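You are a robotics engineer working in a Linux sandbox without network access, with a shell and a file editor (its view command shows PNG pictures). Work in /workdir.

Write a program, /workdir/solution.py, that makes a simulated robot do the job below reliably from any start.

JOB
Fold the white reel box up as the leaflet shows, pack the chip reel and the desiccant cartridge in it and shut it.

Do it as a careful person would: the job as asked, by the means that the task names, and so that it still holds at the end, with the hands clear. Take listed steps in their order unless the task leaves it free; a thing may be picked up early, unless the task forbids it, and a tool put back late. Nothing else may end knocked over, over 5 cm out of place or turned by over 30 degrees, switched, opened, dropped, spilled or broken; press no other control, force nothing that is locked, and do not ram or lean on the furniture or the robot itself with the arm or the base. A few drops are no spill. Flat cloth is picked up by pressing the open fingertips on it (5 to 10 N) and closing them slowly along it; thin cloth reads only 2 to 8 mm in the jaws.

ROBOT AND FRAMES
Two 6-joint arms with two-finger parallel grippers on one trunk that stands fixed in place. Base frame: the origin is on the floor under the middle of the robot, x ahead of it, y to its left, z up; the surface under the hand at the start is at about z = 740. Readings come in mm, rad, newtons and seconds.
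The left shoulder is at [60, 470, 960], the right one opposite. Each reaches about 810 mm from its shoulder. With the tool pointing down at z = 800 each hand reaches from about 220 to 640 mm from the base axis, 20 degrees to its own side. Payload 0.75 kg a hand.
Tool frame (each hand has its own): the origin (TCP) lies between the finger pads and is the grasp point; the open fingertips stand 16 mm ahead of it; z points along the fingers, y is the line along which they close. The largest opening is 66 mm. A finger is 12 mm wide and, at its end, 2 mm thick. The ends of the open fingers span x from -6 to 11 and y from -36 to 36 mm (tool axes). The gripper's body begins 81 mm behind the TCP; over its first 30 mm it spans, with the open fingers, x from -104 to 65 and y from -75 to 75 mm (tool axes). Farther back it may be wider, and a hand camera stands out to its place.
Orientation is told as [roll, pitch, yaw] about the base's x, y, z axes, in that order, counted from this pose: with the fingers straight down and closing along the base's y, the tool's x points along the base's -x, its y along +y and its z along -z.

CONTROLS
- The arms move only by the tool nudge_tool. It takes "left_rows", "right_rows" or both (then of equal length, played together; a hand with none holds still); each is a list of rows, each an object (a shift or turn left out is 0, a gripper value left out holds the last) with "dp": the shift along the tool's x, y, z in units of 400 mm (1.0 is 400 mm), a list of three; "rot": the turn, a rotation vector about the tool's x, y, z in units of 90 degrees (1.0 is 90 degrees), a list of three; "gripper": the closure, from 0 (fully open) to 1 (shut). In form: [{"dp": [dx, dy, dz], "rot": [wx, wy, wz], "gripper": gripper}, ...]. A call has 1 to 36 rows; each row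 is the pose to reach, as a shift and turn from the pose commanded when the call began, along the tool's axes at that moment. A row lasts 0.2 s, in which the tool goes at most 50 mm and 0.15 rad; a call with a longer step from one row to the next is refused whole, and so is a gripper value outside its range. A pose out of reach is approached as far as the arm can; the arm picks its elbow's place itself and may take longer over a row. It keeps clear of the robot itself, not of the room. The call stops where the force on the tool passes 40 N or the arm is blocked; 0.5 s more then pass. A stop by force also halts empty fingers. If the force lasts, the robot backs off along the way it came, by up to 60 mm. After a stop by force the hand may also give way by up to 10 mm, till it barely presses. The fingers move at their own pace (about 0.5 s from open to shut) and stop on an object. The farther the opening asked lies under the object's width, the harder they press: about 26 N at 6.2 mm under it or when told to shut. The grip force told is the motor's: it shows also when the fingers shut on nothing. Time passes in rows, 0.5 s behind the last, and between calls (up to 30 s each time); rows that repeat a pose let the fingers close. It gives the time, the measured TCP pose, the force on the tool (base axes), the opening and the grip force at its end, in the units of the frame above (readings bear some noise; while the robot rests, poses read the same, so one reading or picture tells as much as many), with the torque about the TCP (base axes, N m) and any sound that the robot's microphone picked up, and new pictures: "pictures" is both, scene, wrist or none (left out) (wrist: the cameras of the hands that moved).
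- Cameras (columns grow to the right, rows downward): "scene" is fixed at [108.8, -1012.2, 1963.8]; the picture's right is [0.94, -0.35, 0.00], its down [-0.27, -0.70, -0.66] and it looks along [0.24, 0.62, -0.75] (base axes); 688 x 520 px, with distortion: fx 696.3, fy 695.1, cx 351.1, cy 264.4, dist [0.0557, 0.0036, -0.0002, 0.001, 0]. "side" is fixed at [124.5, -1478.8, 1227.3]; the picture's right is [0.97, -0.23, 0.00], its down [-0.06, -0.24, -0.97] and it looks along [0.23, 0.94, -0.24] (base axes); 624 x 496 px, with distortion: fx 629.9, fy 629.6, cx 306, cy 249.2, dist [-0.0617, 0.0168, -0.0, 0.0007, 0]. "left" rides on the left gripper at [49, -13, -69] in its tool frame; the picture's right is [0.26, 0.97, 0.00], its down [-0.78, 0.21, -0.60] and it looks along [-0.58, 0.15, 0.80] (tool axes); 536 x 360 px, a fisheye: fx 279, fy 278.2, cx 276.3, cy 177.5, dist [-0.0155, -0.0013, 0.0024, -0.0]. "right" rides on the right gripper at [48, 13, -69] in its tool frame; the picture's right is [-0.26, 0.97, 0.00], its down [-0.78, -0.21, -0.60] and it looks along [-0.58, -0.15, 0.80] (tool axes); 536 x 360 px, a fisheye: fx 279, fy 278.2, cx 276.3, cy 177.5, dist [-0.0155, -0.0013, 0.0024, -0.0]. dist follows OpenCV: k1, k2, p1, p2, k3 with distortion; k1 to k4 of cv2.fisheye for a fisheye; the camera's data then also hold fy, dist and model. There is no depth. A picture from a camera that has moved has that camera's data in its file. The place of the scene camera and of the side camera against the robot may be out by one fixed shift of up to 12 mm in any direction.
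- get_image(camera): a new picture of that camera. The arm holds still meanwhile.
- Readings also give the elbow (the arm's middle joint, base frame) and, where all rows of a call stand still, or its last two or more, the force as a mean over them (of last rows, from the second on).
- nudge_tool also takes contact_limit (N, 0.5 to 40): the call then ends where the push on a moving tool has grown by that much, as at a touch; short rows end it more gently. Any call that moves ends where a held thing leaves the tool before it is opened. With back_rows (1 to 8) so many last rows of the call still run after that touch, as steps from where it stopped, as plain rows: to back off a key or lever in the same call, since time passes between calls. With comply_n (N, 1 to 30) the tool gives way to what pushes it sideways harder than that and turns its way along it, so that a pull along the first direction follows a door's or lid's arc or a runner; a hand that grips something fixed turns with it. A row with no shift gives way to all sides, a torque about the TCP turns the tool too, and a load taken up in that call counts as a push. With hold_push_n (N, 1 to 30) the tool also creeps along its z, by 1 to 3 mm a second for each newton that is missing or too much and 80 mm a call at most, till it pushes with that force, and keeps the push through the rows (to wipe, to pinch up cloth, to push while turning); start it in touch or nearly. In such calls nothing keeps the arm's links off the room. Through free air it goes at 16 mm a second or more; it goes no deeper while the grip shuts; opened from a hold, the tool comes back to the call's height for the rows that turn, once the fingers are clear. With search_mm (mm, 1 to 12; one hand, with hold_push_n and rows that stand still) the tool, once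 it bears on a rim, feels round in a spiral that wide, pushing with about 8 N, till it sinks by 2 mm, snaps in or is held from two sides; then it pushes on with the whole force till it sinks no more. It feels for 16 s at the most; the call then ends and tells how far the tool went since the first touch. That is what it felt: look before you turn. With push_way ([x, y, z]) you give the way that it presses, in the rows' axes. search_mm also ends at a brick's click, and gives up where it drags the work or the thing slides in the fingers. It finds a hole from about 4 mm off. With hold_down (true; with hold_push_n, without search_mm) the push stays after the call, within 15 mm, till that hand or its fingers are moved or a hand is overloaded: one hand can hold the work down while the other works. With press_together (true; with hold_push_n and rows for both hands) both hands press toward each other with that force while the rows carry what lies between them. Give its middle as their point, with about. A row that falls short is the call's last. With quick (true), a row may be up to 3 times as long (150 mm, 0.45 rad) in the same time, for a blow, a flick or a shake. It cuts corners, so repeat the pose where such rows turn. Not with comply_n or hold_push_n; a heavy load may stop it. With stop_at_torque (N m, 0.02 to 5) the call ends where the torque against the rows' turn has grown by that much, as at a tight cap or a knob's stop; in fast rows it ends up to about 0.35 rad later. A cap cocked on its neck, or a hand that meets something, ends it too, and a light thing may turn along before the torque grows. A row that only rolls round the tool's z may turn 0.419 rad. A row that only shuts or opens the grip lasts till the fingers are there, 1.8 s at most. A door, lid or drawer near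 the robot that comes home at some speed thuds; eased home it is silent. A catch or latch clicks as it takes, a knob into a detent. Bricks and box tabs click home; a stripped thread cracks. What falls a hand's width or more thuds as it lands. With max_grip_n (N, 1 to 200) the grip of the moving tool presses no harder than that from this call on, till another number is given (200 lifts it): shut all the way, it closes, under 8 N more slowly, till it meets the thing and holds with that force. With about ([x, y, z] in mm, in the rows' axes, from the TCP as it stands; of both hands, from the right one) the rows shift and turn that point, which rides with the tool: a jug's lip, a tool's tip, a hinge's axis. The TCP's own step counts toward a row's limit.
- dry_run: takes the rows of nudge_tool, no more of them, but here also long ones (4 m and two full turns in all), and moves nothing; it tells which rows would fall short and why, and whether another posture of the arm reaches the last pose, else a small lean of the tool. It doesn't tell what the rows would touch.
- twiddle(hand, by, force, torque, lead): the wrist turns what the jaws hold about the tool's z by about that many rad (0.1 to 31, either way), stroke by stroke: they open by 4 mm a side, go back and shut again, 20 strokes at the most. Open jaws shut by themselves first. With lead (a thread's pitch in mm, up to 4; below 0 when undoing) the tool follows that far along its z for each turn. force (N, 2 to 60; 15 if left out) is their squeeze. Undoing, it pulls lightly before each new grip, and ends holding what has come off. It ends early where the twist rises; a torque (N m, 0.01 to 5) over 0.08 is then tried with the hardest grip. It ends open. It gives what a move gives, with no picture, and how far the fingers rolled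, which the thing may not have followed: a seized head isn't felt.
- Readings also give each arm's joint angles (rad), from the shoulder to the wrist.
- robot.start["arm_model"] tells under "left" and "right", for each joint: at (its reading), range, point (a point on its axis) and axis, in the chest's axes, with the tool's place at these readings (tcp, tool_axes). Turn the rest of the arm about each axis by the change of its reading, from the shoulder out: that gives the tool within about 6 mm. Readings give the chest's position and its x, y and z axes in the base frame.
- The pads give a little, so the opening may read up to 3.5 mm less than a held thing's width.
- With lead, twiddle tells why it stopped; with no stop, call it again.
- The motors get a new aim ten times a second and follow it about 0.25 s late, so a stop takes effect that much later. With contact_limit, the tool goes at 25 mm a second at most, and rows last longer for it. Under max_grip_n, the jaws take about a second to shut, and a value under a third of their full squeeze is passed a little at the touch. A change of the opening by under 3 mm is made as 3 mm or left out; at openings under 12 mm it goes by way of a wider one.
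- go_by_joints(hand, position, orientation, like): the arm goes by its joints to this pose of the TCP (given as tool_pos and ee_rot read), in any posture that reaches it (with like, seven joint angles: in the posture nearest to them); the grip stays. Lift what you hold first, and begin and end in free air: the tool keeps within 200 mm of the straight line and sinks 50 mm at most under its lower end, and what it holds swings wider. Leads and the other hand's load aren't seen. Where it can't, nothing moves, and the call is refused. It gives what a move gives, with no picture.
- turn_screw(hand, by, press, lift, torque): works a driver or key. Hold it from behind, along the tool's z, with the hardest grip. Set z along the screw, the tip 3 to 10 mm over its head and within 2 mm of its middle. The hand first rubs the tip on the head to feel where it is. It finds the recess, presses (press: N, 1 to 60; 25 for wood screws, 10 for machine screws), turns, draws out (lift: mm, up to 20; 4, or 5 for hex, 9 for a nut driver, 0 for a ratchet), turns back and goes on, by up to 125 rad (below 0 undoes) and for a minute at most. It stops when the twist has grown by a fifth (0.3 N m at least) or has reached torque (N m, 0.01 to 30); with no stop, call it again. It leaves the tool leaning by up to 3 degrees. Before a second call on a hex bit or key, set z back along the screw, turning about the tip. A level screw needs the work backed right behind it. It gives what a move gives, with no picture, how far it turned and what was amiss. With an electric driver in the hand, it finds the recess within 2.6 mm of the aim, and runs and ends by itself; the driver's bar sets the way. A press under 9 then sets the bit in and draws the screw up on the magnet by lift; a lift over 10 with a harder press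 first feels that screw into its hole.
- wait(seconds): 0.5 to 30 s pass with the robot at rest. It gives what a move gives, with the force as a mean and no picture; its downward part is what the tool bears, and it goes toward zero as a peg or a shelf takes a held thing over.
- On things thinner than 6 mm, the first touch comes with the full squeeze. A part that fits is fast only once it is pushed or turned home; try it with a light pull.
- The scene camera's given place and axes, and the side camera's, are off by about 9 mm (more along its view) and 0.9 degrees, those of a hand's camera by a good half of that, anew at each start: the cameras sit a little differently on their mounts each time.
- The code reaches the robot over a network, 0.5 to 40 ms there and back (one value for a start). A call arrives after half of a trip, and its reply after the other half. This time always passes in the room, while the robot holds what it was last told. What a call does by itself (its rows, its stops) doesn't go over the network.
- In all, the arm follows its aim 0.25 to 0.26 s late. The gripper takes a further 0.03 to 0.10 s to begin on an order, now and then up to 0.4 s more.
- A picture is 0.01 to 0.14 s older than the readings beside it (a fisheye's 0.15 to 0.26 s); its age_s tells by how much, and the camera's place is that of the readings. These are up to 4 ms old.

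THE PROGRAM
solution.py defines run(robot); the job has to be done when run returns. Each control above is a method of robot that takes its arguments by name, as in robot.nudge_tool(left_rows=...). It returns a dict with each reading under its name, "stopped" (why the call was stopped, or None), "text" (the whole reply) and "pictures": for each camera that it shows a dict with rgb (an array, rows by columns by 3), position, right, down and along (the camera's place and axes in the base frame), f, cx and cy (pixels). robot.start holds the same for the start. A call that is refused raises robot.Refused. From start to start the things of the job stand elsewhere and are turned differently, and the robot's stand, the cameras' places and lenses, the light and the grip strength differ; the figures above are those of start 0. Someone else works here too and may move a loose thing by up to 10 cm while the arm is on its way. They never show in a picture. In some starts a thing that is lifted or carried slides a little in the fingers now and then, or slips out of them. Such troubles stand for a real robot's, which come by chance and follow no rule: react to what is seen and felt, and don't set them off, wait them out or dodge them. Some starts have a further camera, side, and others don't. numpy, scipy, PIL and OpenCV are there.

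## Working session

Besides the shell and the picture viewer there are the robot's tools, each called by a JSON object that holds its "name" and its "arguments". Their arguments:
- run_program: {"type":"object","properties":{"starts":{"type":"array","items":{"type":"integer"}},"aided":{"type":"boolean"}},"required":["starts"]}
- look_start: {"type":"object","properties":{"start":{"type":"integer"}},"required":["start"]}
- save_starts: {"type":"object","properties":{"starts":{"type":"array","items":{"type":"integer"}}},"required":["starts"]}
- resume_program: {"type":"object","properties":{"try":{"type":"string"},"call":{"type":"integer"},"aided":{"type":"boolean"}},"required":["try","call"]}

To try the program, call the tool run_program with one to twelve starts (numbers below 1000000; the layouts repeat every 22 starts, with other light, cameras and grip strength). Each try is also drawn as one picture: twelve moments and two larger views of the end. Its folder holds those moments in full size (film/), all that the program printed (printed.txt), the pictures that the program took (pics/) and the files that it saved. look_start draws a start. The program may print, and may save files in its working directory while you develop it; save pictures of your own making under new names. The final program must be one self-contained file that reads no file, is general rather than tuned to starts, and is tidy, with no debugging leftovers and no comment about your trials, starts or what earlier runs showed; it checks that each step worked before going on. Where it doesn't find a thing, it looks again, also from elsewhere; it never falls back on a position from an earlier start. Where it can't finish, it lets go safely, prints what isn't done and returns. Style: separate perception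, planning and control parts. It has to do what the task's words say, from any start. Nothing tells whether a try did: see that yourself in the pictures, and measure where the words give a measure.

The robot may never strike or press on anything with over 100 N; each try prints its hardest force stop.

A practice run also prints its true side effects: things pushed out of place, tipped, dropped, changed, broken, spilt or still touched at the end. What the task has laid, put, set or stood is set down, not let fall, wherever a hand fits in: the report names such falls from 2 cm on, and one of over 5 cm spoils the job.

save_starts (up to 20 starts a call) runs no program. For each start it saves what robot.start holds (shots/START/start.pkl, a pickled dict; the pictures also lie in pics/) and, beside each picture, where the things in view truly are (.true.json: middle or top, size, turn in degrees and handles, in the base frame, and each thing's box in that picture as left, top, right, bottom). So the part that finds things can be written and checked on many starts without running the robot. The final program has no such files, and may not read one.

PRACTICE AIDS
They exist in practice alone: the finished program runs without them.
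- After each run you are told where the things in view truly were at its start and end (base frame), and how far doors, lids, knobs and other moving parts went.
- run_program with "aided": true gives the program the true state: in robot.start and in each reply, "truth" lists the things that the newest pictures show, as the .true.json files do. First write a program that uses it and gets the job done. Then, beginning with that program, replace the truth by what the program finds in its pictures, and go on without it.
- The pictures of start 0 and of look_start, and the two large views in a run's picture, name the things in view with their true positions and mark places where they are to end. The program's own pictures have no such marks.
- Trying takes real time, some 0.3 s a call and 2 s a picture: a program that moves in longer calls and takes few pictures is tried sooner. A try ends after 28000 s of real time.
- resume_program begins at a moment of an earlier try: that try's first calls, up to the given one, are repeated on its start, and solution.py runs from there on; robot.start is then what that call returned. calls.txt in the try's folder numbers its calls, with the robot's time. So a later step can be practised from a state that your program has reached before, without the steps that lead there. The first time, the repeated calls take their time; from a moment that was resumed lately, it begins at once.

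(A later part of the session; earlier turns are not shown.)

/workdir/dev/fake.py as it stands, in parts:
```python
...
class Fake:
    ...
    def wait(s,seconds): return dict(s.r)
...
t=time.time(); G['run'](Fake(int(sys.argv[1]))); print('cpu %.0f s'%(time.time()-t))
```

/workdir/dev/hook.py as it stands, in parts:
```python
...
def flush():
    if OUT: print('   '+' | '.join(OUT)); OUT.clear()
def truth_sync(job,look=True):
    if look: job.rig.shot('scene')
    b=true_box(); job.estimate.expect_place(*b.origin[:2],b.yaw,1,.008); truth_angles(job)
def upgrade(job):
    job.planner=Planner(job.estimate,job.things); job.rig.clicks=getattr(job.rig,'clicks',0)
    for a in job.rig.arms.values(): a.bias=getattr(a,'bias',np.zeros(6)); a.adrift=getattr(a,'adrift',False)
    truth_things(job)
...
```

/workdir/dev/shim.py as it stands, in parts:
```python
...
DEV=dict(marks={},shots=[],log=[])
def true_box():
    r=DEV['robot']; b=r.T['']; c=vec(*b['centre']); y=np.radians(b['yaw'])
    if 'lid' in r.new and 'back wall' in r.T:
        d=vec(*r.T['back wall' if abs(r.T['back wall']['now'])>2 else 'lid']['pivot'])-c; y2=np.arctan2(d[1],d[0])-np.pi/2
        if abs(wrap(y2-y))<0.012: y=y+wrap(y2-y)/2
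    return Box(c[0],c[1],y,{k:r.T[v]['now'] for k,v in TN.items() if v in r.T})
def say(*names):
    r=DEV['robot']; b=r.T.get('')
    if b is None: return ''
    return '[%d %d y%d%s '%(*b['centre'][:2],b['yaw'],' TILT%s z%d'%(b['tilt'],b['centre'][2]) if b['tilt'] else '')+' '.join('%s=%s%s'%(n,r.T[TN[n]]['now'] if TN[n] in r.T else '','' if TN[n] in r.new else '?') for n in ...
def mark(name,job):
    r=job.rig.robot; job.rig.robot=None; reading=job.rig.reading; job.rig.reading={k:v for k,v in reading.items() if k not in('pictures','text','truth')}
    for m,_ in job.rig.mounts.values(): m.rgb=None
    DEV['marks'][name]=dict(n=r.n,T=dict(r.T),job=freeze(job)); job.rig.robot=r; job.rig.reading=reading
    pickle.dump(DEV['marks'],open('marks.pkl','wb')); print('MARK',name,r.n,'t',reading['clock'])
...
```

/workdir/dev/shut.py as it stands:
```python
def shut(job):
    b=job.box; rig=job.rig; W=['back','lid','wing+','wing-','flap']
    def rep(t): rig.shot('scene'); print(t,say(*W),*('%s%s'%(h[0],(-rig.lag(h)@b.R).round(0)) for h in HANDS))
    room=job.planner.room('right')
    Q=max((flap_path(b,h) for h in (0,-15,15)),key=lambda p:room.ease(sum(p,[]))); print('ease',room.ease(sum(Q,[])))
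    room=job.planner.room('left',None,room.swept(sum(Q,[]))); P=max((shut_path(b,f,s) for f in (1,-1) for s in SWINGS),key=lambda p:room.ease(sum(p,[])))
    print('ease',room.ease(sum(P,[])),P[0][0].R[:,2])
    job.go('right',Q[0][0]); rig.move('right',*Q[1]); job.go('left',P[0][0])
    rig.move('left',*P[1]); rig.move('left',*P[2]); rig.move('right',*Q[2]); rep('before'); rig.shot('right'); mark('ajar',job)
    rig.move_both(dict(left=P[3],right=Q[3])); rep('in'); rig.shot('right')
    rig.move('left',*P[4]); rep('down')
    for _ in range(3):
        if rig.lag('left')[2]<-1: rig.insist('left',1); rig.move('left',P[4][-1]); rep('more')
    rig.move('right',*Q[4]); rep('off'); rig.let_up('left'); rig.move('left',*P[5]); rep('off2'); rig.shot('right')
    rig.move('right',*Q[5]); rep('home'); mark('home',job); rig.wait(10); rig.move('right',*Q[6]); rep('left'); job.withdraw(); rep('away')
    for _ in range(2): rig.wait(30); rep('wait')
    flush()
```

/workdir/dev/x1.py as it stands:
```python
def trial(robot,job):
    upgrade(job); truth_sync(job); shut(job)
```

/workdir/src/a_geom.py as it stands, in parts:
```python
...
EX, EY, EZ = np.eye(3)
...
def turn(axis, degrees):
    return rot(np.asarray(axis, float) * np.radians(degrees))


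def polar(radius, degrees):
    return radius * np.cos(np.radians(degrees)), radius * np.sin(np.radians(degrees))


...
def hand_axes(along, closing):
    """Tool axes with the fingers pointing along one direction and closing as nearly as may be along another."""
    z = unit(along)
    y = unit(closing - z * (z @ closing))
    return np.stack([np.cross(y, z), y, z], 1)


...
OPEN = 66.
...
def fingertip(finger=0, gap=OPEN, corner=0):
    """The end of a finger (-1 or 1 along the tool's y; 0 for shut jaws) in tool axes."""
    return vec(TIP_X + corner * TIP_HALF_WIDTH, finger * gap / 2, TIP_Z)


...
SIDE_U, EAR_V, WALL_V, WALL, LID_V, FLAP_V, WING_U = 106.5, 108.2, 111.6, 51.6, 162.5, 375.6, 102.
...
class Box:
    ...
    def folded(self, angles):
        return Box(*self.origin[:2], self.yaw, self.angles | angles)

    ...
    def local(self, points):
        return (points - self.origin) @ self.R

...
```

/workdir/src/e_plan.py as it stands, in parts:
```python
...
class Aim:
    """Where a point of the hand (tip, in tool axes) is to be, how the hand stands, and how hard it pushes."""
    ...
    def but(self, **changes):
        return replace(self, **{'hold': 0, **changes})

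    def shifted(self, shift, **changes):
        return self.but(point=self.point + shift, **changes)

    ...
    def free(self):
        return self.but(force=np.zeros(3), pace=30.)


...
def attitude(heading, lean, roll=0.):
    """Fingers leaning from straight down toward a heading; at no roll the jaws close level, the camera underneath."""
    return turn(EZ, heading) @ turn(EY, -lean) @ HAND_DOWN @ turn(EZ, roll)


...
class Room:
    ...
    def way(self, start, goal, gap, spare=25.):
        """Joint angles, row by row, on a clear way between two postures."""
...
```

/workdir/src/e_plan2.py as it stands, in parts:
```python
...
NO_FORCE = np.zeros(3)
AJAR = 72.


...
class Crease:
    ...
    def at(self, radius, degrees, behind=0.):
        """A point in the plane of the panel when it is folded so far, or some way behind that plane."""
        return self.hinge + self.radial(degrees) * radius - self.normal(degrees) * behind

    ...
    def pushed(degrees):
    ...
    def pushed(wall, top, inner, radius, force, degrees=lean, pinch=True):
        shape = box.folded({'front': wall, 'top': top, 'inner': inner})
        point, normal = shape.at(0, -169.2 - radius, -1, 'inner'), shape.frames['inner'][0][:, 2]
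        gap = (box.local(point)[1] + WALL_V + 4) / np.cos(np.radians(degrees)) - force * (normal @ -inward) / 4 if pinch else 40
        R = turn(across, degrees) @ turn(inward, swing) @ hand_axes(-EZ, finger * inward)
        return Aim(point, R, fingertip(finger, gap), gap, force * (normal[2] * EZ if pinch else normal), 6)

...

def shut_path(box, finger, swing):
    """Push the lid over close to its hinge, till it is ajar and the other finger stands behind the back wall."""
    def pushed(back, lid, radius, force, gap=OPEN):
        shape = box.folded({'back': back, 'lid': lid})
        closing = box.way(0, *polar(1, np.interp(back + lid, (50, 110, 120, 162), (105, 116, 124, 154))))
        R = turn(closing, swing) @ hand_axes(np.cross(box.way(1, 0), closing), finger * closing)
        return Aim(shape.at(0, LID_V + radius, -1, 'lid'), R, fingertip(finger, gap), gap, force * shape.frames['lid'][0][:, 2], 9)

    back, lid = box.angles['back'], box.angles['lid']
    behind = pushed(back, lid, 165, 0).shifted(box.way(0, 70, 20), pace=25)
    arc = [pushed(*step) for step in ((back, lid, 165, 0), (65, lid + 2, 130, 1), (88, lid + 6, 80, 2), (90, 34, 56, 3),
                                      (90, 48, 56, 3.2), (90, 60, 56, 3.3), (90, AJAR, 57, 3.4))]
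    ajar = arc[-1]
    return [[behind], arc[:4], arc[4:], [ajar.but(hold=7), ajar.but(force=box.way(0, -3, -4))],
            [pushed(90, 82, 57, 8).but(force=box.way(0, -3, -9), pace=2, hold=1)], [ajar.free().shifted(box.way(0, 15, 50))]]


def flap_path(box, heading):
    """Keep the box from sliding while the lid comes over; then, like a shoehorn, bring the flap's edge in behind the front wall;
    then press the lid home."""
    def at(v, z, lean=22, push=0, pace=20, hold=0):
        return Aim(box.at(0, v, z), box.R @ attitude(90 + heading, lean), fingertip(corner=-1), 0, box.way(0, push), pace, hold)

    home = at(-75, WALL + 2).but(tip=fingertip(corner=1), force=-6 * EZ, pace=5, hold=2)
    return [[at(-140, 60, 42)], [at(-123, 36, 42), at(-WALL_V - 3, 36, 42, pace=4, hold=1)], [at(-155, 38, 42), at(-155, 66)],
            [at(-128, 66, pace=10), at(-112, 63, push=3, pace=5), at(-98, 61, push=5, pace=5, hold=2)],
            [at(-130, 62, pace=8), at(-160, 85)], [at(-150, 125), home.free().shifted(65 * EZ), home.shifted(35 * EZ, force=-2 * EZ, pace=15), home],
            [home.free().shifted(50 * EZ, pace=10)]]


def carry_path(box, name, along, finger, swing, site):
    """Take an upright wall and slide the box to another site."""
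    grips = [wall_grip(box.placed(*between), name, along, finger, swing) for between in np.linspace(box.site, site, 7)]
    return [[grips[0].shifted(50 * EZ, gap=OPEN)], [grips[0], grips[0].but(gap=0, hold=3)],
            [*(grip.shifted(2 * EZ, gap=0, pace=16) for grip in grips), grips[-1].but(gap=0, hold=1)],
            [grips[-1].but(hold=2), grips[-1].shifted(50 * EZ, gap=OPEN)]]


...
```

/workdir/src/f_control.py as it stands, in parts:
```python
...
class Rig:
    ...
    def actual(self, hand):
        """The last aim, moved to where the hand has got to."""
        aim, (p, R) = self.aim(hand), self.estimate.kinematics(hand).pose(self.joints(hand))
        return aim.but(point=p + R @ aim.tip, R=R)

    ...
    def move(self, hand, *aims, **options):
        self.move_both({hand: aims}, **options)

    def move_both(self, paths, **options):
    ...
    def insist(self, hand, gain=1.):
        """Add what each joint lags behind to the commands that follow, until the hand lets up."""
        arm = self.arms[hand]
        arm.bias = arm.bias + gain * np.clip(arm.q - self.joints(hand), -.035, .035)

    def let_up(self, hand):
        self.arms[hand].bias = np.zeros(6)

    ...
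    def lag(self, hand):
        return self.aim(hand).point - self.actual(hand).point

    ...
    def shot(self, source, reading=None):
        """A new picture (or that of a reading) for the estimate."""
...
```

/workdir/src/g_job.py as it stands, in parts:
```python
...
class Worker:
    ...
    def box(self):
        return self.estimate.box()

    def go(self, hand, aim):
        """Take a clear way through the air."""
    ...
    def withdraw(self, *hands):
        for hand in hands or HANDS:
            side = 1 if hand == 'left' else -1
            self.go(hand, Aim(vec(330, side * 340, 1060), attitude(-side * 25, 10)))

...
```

```bash
cd /workdir; grep -n "" runs/072_start17/texts.txt | grep -E "#32[2-8]|ft_force|stopped" | tail -22 | cut -c1-200; ls runs/072_start17/pics/*right.png; python3 - <<'E'
import cv2,glob,numpy as np
F=sorted(glob.glob('runs/072_start17/pics/*right.png'))
cv2.imwrite('v/a.png',np.hstack([cv2.imread(f) for f in F[-2:]]))
E
```

```text
49:left_ft_force: [-6.5, -1.3, 3.6]
57:right_ft_force: [-5.7, -3.9, 3.5]
70:left_ft_force: [-5.0, 4.9, 5.0]
78:right_ft_force: [-6.0, -4.4, 4.5]
91:left_ft_force: [-8.0, 7.0, 4.0]
99:right_ft_force: [-5.6, -3.8, 4.3]
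112:left_ft_force: [-6.8, 7.2, 4.5]
120:right_ft_force: [0.8, 0.9, -6.5]
131:#322 get_image {'camera': 'right'}
133:#323 nudge_tool {'left_rows': 12, 'right_rows': 12}
137:left_ft_force: [-2.8, 6.9, 8.2]
146:right_ft_force: [-8.5, -11.2, 2.4]
157:#324 get_image {'camera': 'scene'}
159:#325 get_image {'camera': 'right'}
161:#326 nudge_tool {'left_rows': 6}
165:left_ft_force: [-4.7, 11.4, 21.7]
173:right_ft_force: [-6.4, -11.6, 1.1]
182:#327 get_image {'camera': 'scene'}
184:#328 nudge_tool {'left_rows': 2}
188:left_ft_force: [1.7, -0.9, 3.8]
196:right_ft_force: [-3.7, -3.6, 0.5]
206:stopped in row 2 (left hand): the force on the tool passed its limit at 40 N (th
runs/072_start17/pics/384_right.png
runs/072_start17/pics/387_right.png
```

View /workdir/v/a.png

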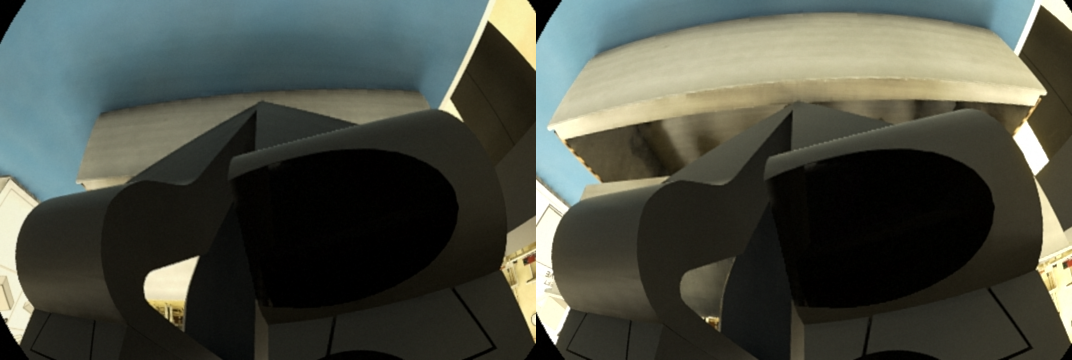

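```bash
cd /workdir && python3 - <<'E'
s=open('src/e_plan2.py').read()
s=s.replace("(50, 110, 120, 162), (105, 116, 124, 154))","(50, 110, 120, 162, 180), (105, 116, 124, 154, 170))")
s=s.replace("[pushed(90, 82, 57, 8).but(force=box.way(0, -3, -9), pace=2, hold=1)]","[pushed(90, 83, 58, 8).but(force=box.way(0, -3, -6), pace=3)]")
s=s.replace("[at(-130, 62, pace=8), at(-160, 85)]","[at(-130, 62, pace=8).but(gap=OPEN), at(-160, 85).but(gap=OPEN)]")
open('src/e_plan2.py','w').write(s)
s=open('dev/shut.py').read()
s=s.replace("""    job.go('right',Q[0][0]); rig.move('right',*Q[1]); job.go('left',P[0][0])
    rig.move('left',*P[1]); rig.move('left',*P[2]); rig.move('right',*Q[2]); rep('before'); rig.shot('right'); mark('ajar',job)
""","""    if not DEV.get('ajar'):
        job.go('right',Q[0][0]); rig.move('right',*Q[1]); job.go('left',P[0][0])
        rig.move('left',*P[1]); rig.move('left',*P[2]); rig.move('right',*Q[2]); rep('before'); rig.shot('right'); mark('ajar',job)
""")
s=s.replace("""    for _ in range(3):
        if rig.lag('left')[2]<-1: rig.insist('left',1); rig.move('left',P[4][-1]); rep('more')
""","""    for gap in (OPEN,0,OPEN,0,OPEN):
        rig.move('right',Q[3][-1].but(gap=gap,hold=2)); rep('rub')
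        if gap and rig.lag('left')[2]>-2: break
""")
open('dev/shut.py','w').write(s)
open('dev/x1.py','w').write('''def trial(robot,job):
    upgrade(job); DEV['ajar']=1; shut(job)
''')
E
dev/mk "pre hook shut x1" 072_start17 ajar; python3 dev/fake.py 17 2>&1 | cut -c1-200 | tail -3
```

```text
call 322
wait back lid wing+ wing- flap l[-0.  0.  0.] r[ 0. -0. -0.]
wait back lid wing+ wing- flap l[-0.  0.  0.] r[ 0. -0. -0.]
cpu 0 s
```

{"name": "resume_program", "arguments": {"try": "072_start17", "call": 322, "aided": true}}

```text
start 17: the program ran to its end; ended at 901 s after 32 calls; force stops 0; side effects: none; picture: runs/073_start17/film.png
truly, at the start (base frame, mm): white reel box middle [413.0, 61.0, 741.0], turned -21.0 degrees; chip reel middle [626.0, -257.0, 835.0], turned 32.0 degrees; white reel box inside top [414.0, 63.0, 743.0], turned -21.0 degrees; desiccant cartridge middle [373.0, 518.0, 748.0], turned 145.0 degrees; white reel box left back ear middle [339.0, 236.0, 741.0], turned to 0.0 degrees (shut 90.0, open 0.0); white reel box back wall middle [462.0, 189.0, 741.0], turned to -0.0 degrees (shut 90.0, open 0.0); white reel box left side middle [290.0, 108.0, 741.0], turned to 0.0 degrees (shut 90.0, open 0.0); white reel box left lid wing middle [396.0, 360.0, 741.0], turned to 0.0 degrees (shut 90.0, open 0.0); white reel box lid middle [509.0, 312.0, 741.0], turned to 0.0 degrees (shut 90.0, open 0.0); white reel box right back ear middle [585.0, 142.0, 741.0], turned to 0.0 degrees (shut 90.0, open 0.0); white reel box right side middle [537.0, 14.0, 741.0], turned to 0.0 degrees (shut 90.0, open 0.0); white reel box left front ear middle [241.0, -20.0, 741.0], turned to -0.0 degrees (shut 90.0, open 0.0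); white reel box right lid wing middle [625.0, 272.0, 741.0], turned to 0.0 degrees (shut 90.0, open 0.0); white reel box front wall middle [364.0, -67.0, 741.0], turned to -0.0 degrees (shut 90.0, open 0.0); white reel box lid flap middle [555.0, 432.0, 741.0], turned to 0.0 degrees (shut 90.0, open 0.0); white reel box wall top middle [354.0, -94.0, 741.0], turned to -0.0 degrees (shut 90.0, open 0.0)
truly, at the end (base frame, mm): white reel box middle [407.0, -11.0, 741.0], turned 3.0 degrees; chip reel middle [626.0, -257.0, 835.0], turned 32.0 degrees; white reel box inside top [406.0, -10.0, 743.0], turned 3.0 degrees; desiccant cartridge middle [373.0, 518.0, 748.0], turned 145.0 degrees; white reel box wall top middle [412.0, -120.0, 793.0], turned to 83.8 degrees (shut 90.0, open 0.0); white reel box front wall middle [412.0, -123.0, 767.0], turned to 89.5 degrees (shut 90.0, open 0.0); white reel box inner wall middle [412.0, -116.0, 768.0], turned to 95.3 degrees (shut 90.0, open 0.0); white reel box left back ear middle [323.0, 93.0, 767.0], turned to 89.5 degrees (shut 90.0, open 0.0); white reel box back wall middle [401.0, 101.0, 767.0], turned to 87.6 degrees (shut 90.0, open 0.0); white reel box lid flap middle [412.0, -111.0, 765.0], turned to 85.6 degrees (shut 90.0, open 0.0); white reel box right back ear middle [479.0, 101.0, 767.0], turned to 89.5 degrees (shut 90.0, open 0.0); white reel box left side middle [300.0, -17.0, 767.0], turned to 89.6 degrees (shut 90.0, open 0.0); white reel box lid middle [406.0, -4.0, 789.0], turned to 94.1 degrees (shut 90.0, open 0.0); white reel box left lid wing middle [304.0, -13.0, 769.0], turned to 88.0 degrees (shut 90.0, open 0.0); reel holder middle [624.0, -258.0, 761.0], turned -58.0 degrees
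truly, parts that move: white reel box left back ear turns from 90 (shut) to 0 (open) degrees: 0 at the start, 0 to 90 on the way, 89.5 at the end; white reel box back wall turns from 90 (shut) to 0 (open) degrees: -0 at the start, -0 to 90.5 on the way, 87.6 at the end; white reel box left side turns from 90 (shut) to 0 (open) degrees: 0 at the start, 0 to 89.6 on the way, 89.6 at the end; white reel box left lid wing turns from 90 (shut) to 0 (open) degrees: 0 at the start, 0 to 88 on the way, 88 at the end; white reel box lid turns from 90 (shut) to 0 (open) degrees: 0 at the start, 0 to 94.2 on the way, 94.1 at the end; white reel box right back ear turns from 90 (shut) to 0 (open) degrees: 0 at the start, 0 to 90 on the way, 89.5 at the end; white reel box right side turns from 90 (shut) to 0 (open) degrees: 0 at the start, 0 to 90.2 on the way, 90.2 at the end; white reel box left front ear turns from 90 (shut) to 0 (open) degrees: -0 at the start, -0 to -0 on the way, -0 at the end
ease 1.0
ease 1.0 [-0.2 -0.9 -0.3]
in [401 -14 y-2 back=89.2 lid=73.4 wing+=94.7 wing-=87.3 flap=103.8] l[ 3.  2. -2.] r[ 1.  1. -1.]
down [402 -15 y-2 back=90.5 lid=72.3 wing+=94.7 wing-=87.3 flap=103.8] l[3. 4. 8.] r[ 2. -0. -1.]
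rub [420 -12 y5 back=89.4 lid=74.2 wing+=94.7 wing-=87.4 flap=106.1] l[14.  9.  8.] r[ 0.  1. -1.]
rub [409 -15 y1 back=90.3 lid=76.0 wing+=94.7 wing-=87.5 flap=102.8] l[8. 4. 6.] r[ 5. -2. -1.]
rub [416 -12 y4 back=86.6 lid=82.4 wing+=94.6 wing-=87.5 flap=102.0] l[11.  7.  3.] r[ 5. -1. -1.]
rub [409 -9 y2 back=87.3 lid=89.3 wing+=94.4 wing-=87.7 flap=89.5] l[ 4.  4. -4.] r[ 3.  1. -1.]
rub [410 -7 y3 back=87.3 lid=90.1 wing+=94.3 wing-=87.7 flap=88.9] l[ 4.  6. -5.] r[ 6. -1. -1.]
off [407 -11 y3 back=87.4 lid=90.3 wing+=94.3 wing-=87.8 flap=88.9] l[-1.  1. -5.] r[1. 0. 2.]
off2 [406 -12 y3 back=87.4 lid=90.6 wing+=94.3 wing-=87.8 flap=88.6] l[ 3.  1. -1.] r[-0. -0.  2.]
home [407 -12 y3 back=87.6 lid=94.2 wing+=94.2 wing-=88.0 flap=85.6] l[ 2.  1. -1.] r[-3. -4. -5.]
MARK home 344 t 822.2
left [407 -11 y3 back=87.6 lid=94.1 wing+=94.2 wing-=88.0 flap=85.6] l[ 2.  1. -1.] r[-0. -1.  0.]
away [407 -11 y3 back=87.6 lid=94.1 wing+=94.2? wing-=88.0 flap=85.6] l[-1. -1. -1.] r[-2.  2.  1.]
wait [407 -11 y3 back=87.6 lid=94.1 wing+=94.2? wing-=88.0 flap=85.6] l[-1. -1. -1.] r[-2.  2.  1.]
wait [407 -11 y3 back=87.6 lid=94.1 wing+=94.2? wing-=88.0 flap=85.6] l[-1. -1. -1.] r[-2.  2.  1.]
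```

```bash
cd /workdir && cp src/e_plan2.py /tmp/e_plan2_rub.py && python3 - <<'E'
s=open('src/e_plan2.py').read()
s=s.replace("""            [at(-128, 66, pace=10), at(-112, 63, push=3, pace=5), at(-98, 61, push=5, pace=5, hold=2)],
""","""            [first.shifted(box.way(0, -12, 4), pace=15), first, pushed(lid - 1, (flap + 104) / 2, 4), pushed(lid, 104, 7)],
            [pushed(78, 103, 7), at(-98, 61, push=7, pace=5, hold=1)],
""")
s=s.replace("""    home = at(-75""","""    def pushed(lid, flap, push):
        return at(*box.local(box.folded({'back': 90, 'lid': lid, 'flap': flap}).at(0, FLAP_V + 27, 0, 'flap'))[1:], push=push, pace=4)

    lid, flap = min(box.angles['lid'], 76), box.angles['flap']
    first = pushed(lid, flap, 0)
    home = at(-75""")
s=s.replace("[at(-155, 38, 42), at(-155, 66)]","[at(-155, 38, 42), at(-160, 95)]")
open('src/e_plan2.py','w').write(s)
s=open('dev/shut.py').read()
a=s.index("    rig.move_both(dict(left=P[3]")
s=s[:a]+'''    truth_sync(job); Q=flap_path(job.box,0); rig.move('right',Q[2][-1])
    rig.move('right',*Q[3][:2]); rep('touch'); rig.move('right',Q[3][2]); rep('half'); rig.move_both(dict(left=P[3][-1:],right=Q[3][3:])); rep('in')
    rig.move_both(dict(left=P[4],right=Q[4])); rep('down')
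    rig.move('right',*Q[5]); rep('off'); rig.let_up('left'); rig.move('left',*P[5]); rep('off2'); rig.shot('right')
    rig.move('right',*Q[6]); rep('home'); mark('home',job); rig.wait(5); rig.move('right',*Q[7]); job.withdraw(); rep('away')
    flush()
'''
open('dev/shut.py','w').write(s)
E
dev/mk "pre hook shut x1" 072_start17 ajar; python3 dev/fake.py 17 2>&1 | cut -c1-200 | tail -3
```

```text
call 322
MARK home 331 t 831.7
away back lid wing+ wing- flap l[-0.  0.  0.] r[ 0. -0. -0.]
cpu 0 s
```

{"name": "resume_program", "arguments": {"try": "072_start17", "call": 322, "aided": true}}

```text
start 17: the program ran to its end; ended at 811 s after 9 calls; force stops 1, the hardest at 55 N; side effects: ship box lid is still touched; ship box flap is still touched; picture: runs/074_start17/film.png
truly, at the start (base frame, mm): white reel box middle [413.0, 61.0, 741.0], turned -21.0 degrees; chip reel middle [626.0, -257.0, 835.0], turned 32.0 degrees; white reel box inside top [414.0, 63.0, 743.0], turned -21.0 degrees; desiccant cartridge middle [373.0, 518.0, 748.0], turned 145.0 degrees; white reel box left back ear middle [339.0, 236.0, 741.0], turned to 0.0 degrees (shut 90.0, open 0.0); white reel box back wall middle [462.0, 189.0, 741.0], turned to -0.0 degrees (shut 90.0, open 0.0); white reel box left side middle [290.0, 108.0, 741.0], turned to 0.0 degrees (shut 90.0, open 0.0); white reel box left lid wing middle [396.0, 360.0, 741.0], turned to 0.0 degrees (shut 90.0, open 0.0); white reel box lid middle [509.0, 312.0, 741.0], turned to 0.0 degrees (shut 90.0, open 0.0); white reel box right back ear middle [585.0, 142.0, 741.0], turned to 0.0 degrees (shut 90.0, open 0.0); white reel box right side middle [537.0, 14.0, 741.0], turned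 to 0.0 degrees (shut 90.0, open 0.0); white reel box left front ear middle [241.0, -20.0, 741.0], turned to -0.0 degrees (shut 90.0, open 0.0); white reel box right lid wing middle [625.0, 272.0, 741.0], turned to 0.0 degrees (shut 90.0, open 0.0); white reel box front wall middle [364.0, -67.0, 741.0], turned to -0.0 degrees (shut 90.0, open 0.0); white reel box lid flap middle [555.0, 432.0, 741.0], turned to 0.0 degrees (shut 90.0, open 0.0); white reel box wall top middle [354.0, -94.0, 741.0], turned to -0.0 degrees (shut 90.0, open 0.0)
truly, at the end (base frame, mm): white reel box middle [403.0, -8.0, 741.0], turned -2.0 degrees; chip reel middle [626.0, -257.0, 835.0], turned 32.0 degrees; desiccant cartridge middle [373.0, 518.0, 748.0], turned 145.0 degrees; white reel box lid flap middle [399.0, -114.0, 813.0], turned to 67.1 degrees (shut 90.0, open 0.0); white reel box wall top middle [399.0, -116.0, 793.0], turned to 82.0 degrees (shut 90.0, open 0.0); white reel box back wall middle [406.0, 105.0, 767.0], turned to 86.8 degrees (shut 90.0, open 0.0); white reel box front wall middle [399.0, -120.0, 767.0], turned to 89.5 degrees (shut 90.0, open 0.0); white reel box lid middle [403.0, 2.0, 811.0], turned to 83.0 degrees (shut 90.0, open 0.0); white reel box left back ear middle [328.0, 103.0, 768.0], turned to 89.4 degrees (shut 90.0, open 0.0); white reel box right side middle [509.0, -11.0, 767.0], turned to 90.2 degrees (shut 90.0, open 0.0); white reel box left lid wing middle [300.0, -2.0, 792.0], turned to 87.5 degrees (shut 90.0, open 0.0); white reel box left side middle [296.0, -4.0, 767.0], turned to 88.9 degrees (shut 90.0, open 0.0); reel holder middle [624.0, -258.0, 761.0], turned -58.0 degrees; box leaflet middle [779.0, 118.0, 873.0],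 turned -95.0 degrees
truly, parts that move: white reel box left back ear turns from 90 (shut) to 0 (open) degrees: 0 at the start, 0 to 90 on the way, 89.4 at the end; white reel box back wall turns from 90 (shut) to 0 (open) degrees: -0 at the start, -0 to 90.5 on the way, 86.8 at the end; white reel box left side turns from 90 (shut) to 0 (open) degrees: 0 at the start, 0 to 88.9 on the way, 88.9 at the end; white reel box left lid wing turns from 90 (shut) to 0 (open) degrees: 0 at the start, 0 to 87.5 on the way, 87.5 at the end; white reel box lid turns from 90 (shut) to 0 (open) degrees: 0 at the start, 0 to 83 on the way, 83 at the end; white reel box right back ear turns from 90 (shut) to 0 (open) degrees: 0 at the start, 0 to 0 on the way, 0 at the end; white reel box right side turns from 90 (shut) to 0 (open) degrees: 0 at the start, 0 to 90.2 on the way, 90.2 at the end; white reel box left front ear turns from 90 (shut) to 0 (open) degrees: -0 at the start, -0 to -0 on the way, -0 at the end
ease 0.17428942267835534
ease 1.0 [-0.2 -0.9 -0.3]
touch [400 -14 y-2 back=90.5 lid=73.7 wing+=94.7? wing-=87.4 flap=59.3] l[ 2.  2. -3.] r[1. 0. 0.]
half [400 -14 y-2 back=89.9 lid=74.0 wing+=94.7? wing-=87.4 flap=81.1] l[ 2.  2. -3.] r[2. 0. 2.]
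in [402 -9 y-2 back=86.5 lid=82.2 wing+=94.7? wing-=87.5 flap=77.8] l[ 1.  3. -5.] r[4. 1. 5.]
move_both:1408 < shut:1816 < trial:1821 <run_path>.Stopped: stopped in row 8 (right hand): the force on the tool passed its limit at 55 N (the readings are from after the stop); the commanded pose is now the measured one
```

```bash
cd /workdir && python3 - <<'E'
s=open('src/e_plan2.py').read()
a=s.index('def shut_path'); b=s.index('def carry_path')
s=s[:a]+'''def shut_path(box, finger, swing):
    """Push the lid over close to its hinge, till it is ajar and the other finger stands behind the back wall."""
    def pushed(back, lid, radius, force):
        shape = box.folded({'back': back, 'lid': lid})
        closing = box.way(0, *polar(1, np.interp(back + lid, (50, 110, 120, 162), (105, 116, 124, 154))))
        R = turn(closing, swing) @ hand_axes(np.cross(box.way(1, 0), closing), finger * closing)
        return Aim(shape.at(0, LID_V + radius, -1, 'lid'), R, fingertip(finger), force=force * shape.frames['lid'][0][:, 2], pace=9)

    back, lid = box.angles['back'], box.angles['lid']
    behind = pushed(back, lid, 165, 0).shifted(box.way(0, 70, 20), pace=25)
    arc = [pushed(*step) for step in ((back, lid, 165, 0), (65, lid + 2, 130, 1), (88, lid + 6, 80, 2), (90, 34, 56, 2.5),
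                                      (90, 48, 56, 2.5), (90, 60, 57, 2.5), (90, 72, 61, 2))]
    return [[behind], arc, [arc[-1].but(force=box.way(0, -5, 1))], [arc[-1].free().shifted(box.way(0, 15, 50))]]


def flap_path(box, heading):
    """Keep the box from sliding while the lid comes over; push the flap in and draw it down behind the front wall; press the lid home."""
    def at(v, z, lean=26, push=0, pace=20, hold=0):
        return Aim(box.at(0, v, z), box.R @ attitude(90 + heading, lean), fingertip(corner=-1), 0, box.way(0, push), pace, hold)

    def pushed(flap, push):
        return at(*box.local(box.folded({'back': 90, 'lid': lid, 'flap': flap}).at(0, FLAP_V + 29, 0, 'flap'))[1:], push=push, pace=4)

    lid, rest = box.angles['lid'] if box.angles['lid'] > 60 else 72, box.angles['flap']
    first, home = pushed(rest, 0), at(-75, WALL + 2).but(tip=fingertip(corner=1), force=-6 * EZ, pace=5, hold=2)
    return [[at(-140, 60, 42)], [at(-123, 36, 42), at(-WALL_V - 3, 36, 42, pace=4, hold=1)], [at(-155, 38, 42), at(-165, 95).but(gap=OPEN)],
            [first.shifted(box.way(0, -14, 2), pace=15), first, pushed((rest + 100) / 2, 4)], [pushed(108, 7), at(-95, 61, push=7, pace=4, hold=1)],
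            [at(-125, 63, pace=8), at(-165, 95).but(gap=OPEN)],
            [at(-150, 125), home.free().shifted(65 * EZ), home.shifted(35 * EZ, force=-2 * EZ, pace=15), home], [home.free().shifted(50 * EZ, pace=10)]]


'''+s[b:]
s=s.replace("AJAR = 72.\n","")
open('src/e_plan2.py','w').write(s)
s=open('dev/shut.py').read()
a=s.index("    if not DEV.get")
s=s[:a]+'''    job.go('right',Q[0][0]); rig.move('right',*Q[1]); job.go('left',P[0][0])
    rig.move('left',*P[1]); rig.move('right',*Q[2]); rep('before'); rig.shot('right'); mark('ajar',job)
    truth_sync(job); Q=flap_path(job.box,0)
    rig.move('right',*Q[3]); rep('half'); rig.move_both(dict(left=P[2],right=Q[4][:1])); rep('in')
    rig.move('right',Q[4][1]); rep('down')
    rig.move_both(dict(left=[P[2][0].free()],right=Q[5])); rep('off'); rig.move('left',*P[3]); rep('off2'); rig.shot('right')
    rig.move('right',*Q[6]); rep('home'); mark('home',job); rig.wait(5); rig.move('right',*Q[7]); job.withdraw(); rep('away')
    flush()
'''
open('dev/shut.py','w').write(s)
open('dev/x1.py','w').write('''def trial(robot,job):
    upgrade(job); truth_sync(job); shut(job)
''')
E
dev/mk "pre hook shut x1" 071_start17 site; python3 dev/fake.py 17 2>&1 | cut -c1-200 | tail -3
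```

```text
call 313
MARK home 325 t 814.7
away back lid wing+ wing- flap l[-0.  0.  0.] r[ 0. -0. -0.]
cpu 0 s
```

{"name": "resume_program", "arguments": {"try": "071_start17", "call": 313, "aided": true}}

```text
start 17: the program ran to its end; ended at 828 s after 28 calls; force stops 0; side effects: none; picture: runs/075_start17/film.png
truly, at the start (base frame, mm): white reel box middle [413.0, 61.0, 741.0], turned -21.0 degrees; chip reel middle [626.0, -257.0, 835.0], turned 32.0 degrees; white reel box inside top [414.0, 63.0, 743.0], turned -21.0 degrees; desiccant cartridge middle [373.0, 518.0, 748.0], turned 145.0 degrees; white reel box left back ear middle [339.0, 236.0, 741.0], turned to 0.0 degrees (shut 90.0, open 0.0); white reel box back wall middle [462.0, 189.0, 741.0], turned to -0.0 degrees (shut 90.0, open 0.0); white reel box left side middle [290.0, 108.0, 741.0], turned to 0.0 degrees (shut 90.0, open 0.0); white reel box left lid wing middle [396.0, 360.0, 741.0], turned to 0.0 degrees (shut 90.0, open 0.0); white reel box lid middle [509.0, 312.0, 741.0], turned to 0.0 degrees (shut 90.0, open 0.0); white reel box right back ear middle [585.0, 142.0, 741.0], turned to 0.0 degrees (shut 90.0, open 0.0); white reel box right side middle [537.0, 14.0, 741.0], turned to 0.0 degrees (shut 90.0, open 0.0); white reel box left front ear middle [241.0, -20.0, 741.0], turned to -0.0 degrees (shut 90.0, open 0.0); white reel box right lid wing middle [625.0, 272.0, 741.0], turned to 0.0 degrees (shut 90.0, open 0.0); white reel box front wall middle [364.0, -67.0, 741.0], turned to -0.0 degrees (shut 90.0, open 0.0); white reel box lid flap middle [555.0, 432.0, 741.0], turned to 0.0 degrees (shut 90.0, open 0.0); white reel box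 wall top middle [354.0, -94.0, 741.0], turned to -0.0 degrees (shut 90.0, open 0.0)
truly, at the end (base frame, mm): white reel box middle [398.0, -16.0, 741.0], turned -3.0 degrees; chip reel middle [626.0, -257.0, 835.0], turned 32.0 degrees; white reel box inside top [398.0, -14.0, 743.0], turned -3.0 degrees; desiccant cartridge middle [373.0, 518.0, 748.0], turned 145.0 degrees; white reel box lid flap middle [402.0, 51.0, 992.0], turned to 62.8 degrees (shut 90.0, open 0.0); white reel box lid middle [405.0, 99.0, 885.0], turned to 52.6 degrees (shut 90.0, open 0.0); white reel box left lid wing middle [301.0, 85.0, 883.0], turned to 85.9 degrees (shut 90.0, open 0.0); white reel box wall top middle [392.0, -124.0, 793.0], turned to 82.0 degrees (shut 90.0, open 0.0); white reel box right lid wing middle [504.0, 72.0, 883.0], turned to 94.2 degrees (shut 90.0, open 0.0); white reel box front wall middle [392.0, -128.0, 767.0], turned to 89.5 degrees (shut 90.0, open 0.0); white reel box inner wall middle [392.0, -121.0, 768.0], turned to 97.1 degrees (shut 90.0, open 0.0); white reel box left back ear middle [326.0, 98.0, 768.0], turned to 86.5 degrees (shut 90.0, open 0.0); white reel box back wall middle [406.0, 111.0, 762.0], turned to 52.4 degrees (shut 90.0, open 0.0); white reel box right back ear middle [483.0, 89.0, 767.0], turned to 87.5 degrees (shut 90.0, open 0.0); reel holder middle [624.0, -258.0, 761.0], turned -58.0 degrees
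truly, parts that move: white reel box left back ear turns from 90 (shut) to 0 (open) degrees: 0 at the start, 0 to 90 on the way, 86.5 at the end; white reel box back wall turns from 90 (shut) to 0 (open) degrees: -0 at the start, -0 to 90.5 on the way, 52.4 at the end; white reel box left side turns from 90 (shut) to 0 (open) degrees: 0 at the start, 0 to 89 on the way, 89 at the end; white reel box left lid wing turns from 90 (shut) to 0 (open) degrees: 0 at the start, 0 to 87.7 on the way, 85.9 at the end; white reel box lid turns from 90 (shut) to 0 (open) degrees: 0 at the start, 0 to 89.3 on the way, 52.6 at the end; white reel box right back ear turns from 90 (shut) to 0 (open) degrees: 0 at the start, 0 to 90 on the way, 87.5 at the end; white reel box right side turns from 90 (shut) to 0 (open) degrees: 0 at the start, 0 to 90.2 on the way, 90.2 at the end; white reel box left front ear turns from 90 (shut) to 0 (open) degrees: -0 at the start, -0 to -0 on the way, -0 at the end
ease 1.0
ease 1.0 [-0.2 -0.9 -0.3]
before [400 -15 y-2 back=90.5 lid=71.5 wing+=94.7 wing-=87.3 flap=58.4] l[ 3.  4. -1.] r[0. 0. 1.]
MARK ajar 322 t 802.5
half [400 -14 y-2 back=88.3 lid=75.5 wing+=94.7 wing-=87.4 flap=84.0] l[ 1.  2. -2.] r[0. 5. 3.]
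in [402 -13 y-3 back=86.7 lid=82.9 wing+=94.7 wing-=87.5 flap=63.0] l[ 5.  4. -1.] r[ 6. -2.  1.]
down [403 -10 y-4 back=88.1 lid=89.3 wing+=94.3 wing-=87.7 flap=32.0] l[ 7.  5. -0.] r[5. 2. 6.]
off [398 -16 y-3 back=87.3 lid=76.4 wing+=94.3 wing-=87.4 flap=52.3] l[ 0.  1. -2.] r[2. 0. 0.]
off2 [398 -16 y-3 back=72.8 lid=56.5 wing+=94.3 wing-=86.1 flap=52.3] l[ 3. -0.  1.] r[1. 0. 0.]
home [398 -16 y-3 back=73.0 lid=56.9 wing+=94.2 wing-=86.0 flap=105.9] l[2. 0. 1.] r[-2. -4. -5.]
MARK home 336 t 815.8
away [398 -16 y-3 back=52.4 lid=52.6 wing+=94.2 wing-=85.9 flap=62.8] l[-1. -0. -1.] r[-2.  2.  1.]
```

```bash
cd /workdir && cat > dev/x1.py <<'E'
def trial(robot,job):
    upgrade(job); rig=job.rig
    for gap,lean,r in ((0,26,29),(50,26,29),(50,26,35),(50,50,32)):
        truth_sync(job); b=job.box; rest=b.angles['flap']; print('V',gap,lean,r,say('back','lid','flap'))
        def P(fl,push): return Aim(b.folded({'flap':fl}).at(0,FLAP_V+r,0,'flap'),b.R@attitude(90,lean),fingertip(corner=-1),gap,b.way(0,push),4)
        rig.move('right',P(rest,0).shifted(b.way(0,-30,4),pace=15),P(rest,0).shifted(b.way(0,-10,2),pace=15)); o=[]
        for fl in (rest+10,80,88,96,104):
            rig.move('right',P(fl,(fl-rest)/7)); rig.shot('scene'); t=true_box(); p=rig.actual('right').point
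            R,c=t.frames['flap']; l=(p-c)@R
            o.append('%.0f/%.0f/%.0f r%.0f d%.1f F%.0f'%(t.angles['back'],t.angles['lid']+t.angles['back'],t.angles['flap'],l[1]-FLAP_V,l[2],rig.reading['right_ft_force'][1]))
            if t.angles['lid']+t.angles['back']>169: break
        print('  ',' | '.join(o)); rig.move('right',P(rest,0).shifted(b.way(0,-30,4),pace=8))
E
dev/mk "pre hook x1" 075_start17 ajar; python3 dev/fake.py 17 2>&1 | cut -c1-200 | tail -3
```

```text
call 322
V 0 26 29 back lid flap
move_both:1396 < move:1388 < trial:1803 sol.Unreachable: the right hand cannot reach
cpu 0 s
```

{"name": "resume_program", "arguments": {"try": "075_start17", "call": 322, "aided": true}}

```text
start 17: the program ran to its end; ended at 836 s after 50 calls; force stops 0; side effects: ship box back is still touched; ship box lid is still touched; picture: runs/076_start17/film.png
truly, at the start (base frame, mm): white reel box middle [413.0, 61.0, 741.0], turned -21.0 degrees; chip reel middle [626.0, -257.0, 835.0], turned 32.0 degrees; white reel box inside top [414.0, 63.0, 743.0], turned -21.0 degrees; desiccant cartridge middle [373.0, 518.0, 748.0], turned 145.0 degrees; white reel box left back ear middle [339.0, 236.0, 741.0], turned to 0.0 degrees (shut 90.0, open 0.0); white reel box back wall middle [462.0, 189.0, 741.0], turned to -0.0 degrees (shut 90.0, open 0.0); white reel box left side middle [290.0, 108.0, 741.0], turned to 0.0 degrees (shut 90.0, open 0.0); white reel box left lid wing middle [396.0, 360.0, 741.0], turned to 0.0 degrees (shut 90.0, open 0.0); white reel box lid middle [509.0, 312.0, 741.0], turned to 0.0 degrees (shut 90.0, open 0.0); white reel box right back ear middle [585.0, 142.0, 741.0], turned to 0.0 degrees (shut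 90.0, open 0.0); white reel box right side middle [537.0, 14.0, 741.0], turned to 0.0 degrees (shut 90.0, open 0.0); white reel box left front ear middle [241.0, -20.0, 741.0], turned to -0.0 degrees (shut 90.0, open 0.0); white reel box right lid wing middle [625.0, 272.0, 741.0], turned to 0.0 degrees (shut 90.0, open 0.0); white reel box front wall middle [364.0, -67.0, 741.0], turned to -0.0 degrees (shut 90.0, open 0.0); white reel box lid flap middle [555.0, 432.0, 741.0], turned to 0.0 degrees (shut 90.0, open 0.0); white reel box wall top middle [354.0, -94.0, 741.0], turned to -0.0 degrees (shut 90.0, open 0.0)
truly, at the end (base frame, mm): white reel box middle [400.0, -14.0, 741.0], turned -3.0 degrees; chip reel middle [626.0, -257.0, 835.0], turned 32.0 degrees; white reel box inside top [400.0, -12.0, 743.0], turned -3.0 degrees; desiccant cartridge middle [373.0, 518.0, 748.0], turned 145.0 degrees; white reel box back wall middle [406.0, 99.0, 767.0], turned to 86.4 degrees (shut 90.0, open 0.0); white reel box lid flap middle [394.0, -119.0, 833.0], turned to 62.8 degrees (shut 90.0, open 0.0); white reel box wall top middle [394.0, -122.0, 793.0], turned to 82.0 degrees (shut 90.0, open 0.0); white reel box lid middle [400.0, -2.0, 821.0], turned to 78.3 degrees (shut 90.0, open 0.0); white reel box right back ear middle [483.0, 90.0, 767.0], turned to 89.4 degrees (shut 90.0, open 0.0); white reel box front wall middle [394.0, -126.0, 767.0], turned to 89.5 degrees (shut 90.0, open 0.0); white reel box inner wall middle [395.0, -118.0, 768.0], turned to 97.1 degrees (shut 90.0, open 0.0); white reel box left back ear middle [327.0, 99.0, 768.0], turned to 89.3 degrees (shut 90.0, open 0.0); white reel box right lid wing middle [500.0, -16.0, 802.0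], turned to 94.7 degrees (shut 90.0, open 0.0); white reel box right side middle [506.0, -19.0, 767.0], turned to 90.2 degrees (shut 90.0, open 0.0); white reel box left lid wing middle [297.0, -6.0, 802.0], turned to 87.4 degrees (shut 90.0, open 0.0); white reel box left side middle [293.0, -8.0, 767.0], turned to 88.9 degrees (shut 90.0, open 0.0)
truly, parts that move: white reel box left back ear turns from 90 (shut) to 0 (open) degrees: 0 at the start, 0 to 90 on the way, 89.3 at the end; white reel box back wall turns from 90 (shut) to 0 (open) degrees: -0 at the start, -0 to 90.5 on the way, 86.4 at the end; white reel box left side turns from 90 (shut) to 0 (open) degrees: 0 at the start, 0 to 88.9 on the way, 88.9 at the end; white reel box left lid wing turns from 90 (shut) to 0 (open) degrees: 0 at the start, 0 to 87.5 on the way, 87.4 at the end; white reel box lid turns from 90 (shut) to 0 (open) degrees: 0 at the start, 0 to 82.5 on the way, 78.3 at the end; white reel box right back ear turns from 90 (shut) to 0 (open) degrees: 0 at the start, 0 to 90 on the way, 89.4 at the end; white reel box right side turns from 90 (shut) to 0 (open) degrees: 0 at the start, 0 to 90.2 on the way, 90.2 at the end; white reel box left front ear turns from 90 (shut) to 0 (open) degrees: -0 at the start, -0 to -0 on the way, -0 at the end
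V 0 26 29 [400 -15 y-2 back=90.5 lid=71.5 flap=58.4]
   90/162/70 r30 d-2.1 F-6 | 90/162/85 r25 d-2.1 F-6 | 87/165/83 r18 d-2.4 F-8 | 87/169/67 r2 d-1.7 F-10
V 50 26 29 [400 -14 y-3 back=87.0 lid=77.7 flap=62.7]
   87/165/75 r31 d-2.0 F-6 | 87/165/82 r27 d-2.2 F-6 | 86/165/92 r24 d-2.2 F-8 | 86/165/100 r27 d-2.2 F-7 | 86/164/112 r28 d-2.0 F-8
V 50 26 35 [400 -14 y-3 back=86.5 lid=78.2 flap=62.7]
   86/165/74 r35 d-2.4 F-7 | 86/165/83 r34 d-2.4 F-6 | 86/165/95 r32 d-2.0 F-7 | 86/165/103 r33 d-2.2 F-7 | 86/164/113 r33 d-2.2 F-8
V 50 50 32 [400 -14 y-3 back=86.4 lid=78.3 flap=62.8]
   86/165/75 r35 d-1.8 F-6 | 86/165/81 r33 d-2.1 F-6 | 86/165/92 r30 d-2.0 F-6 | 86/165/101 r30 d-2.1 F-8 | 86/164/110 r30 d-2.4 F-7
```

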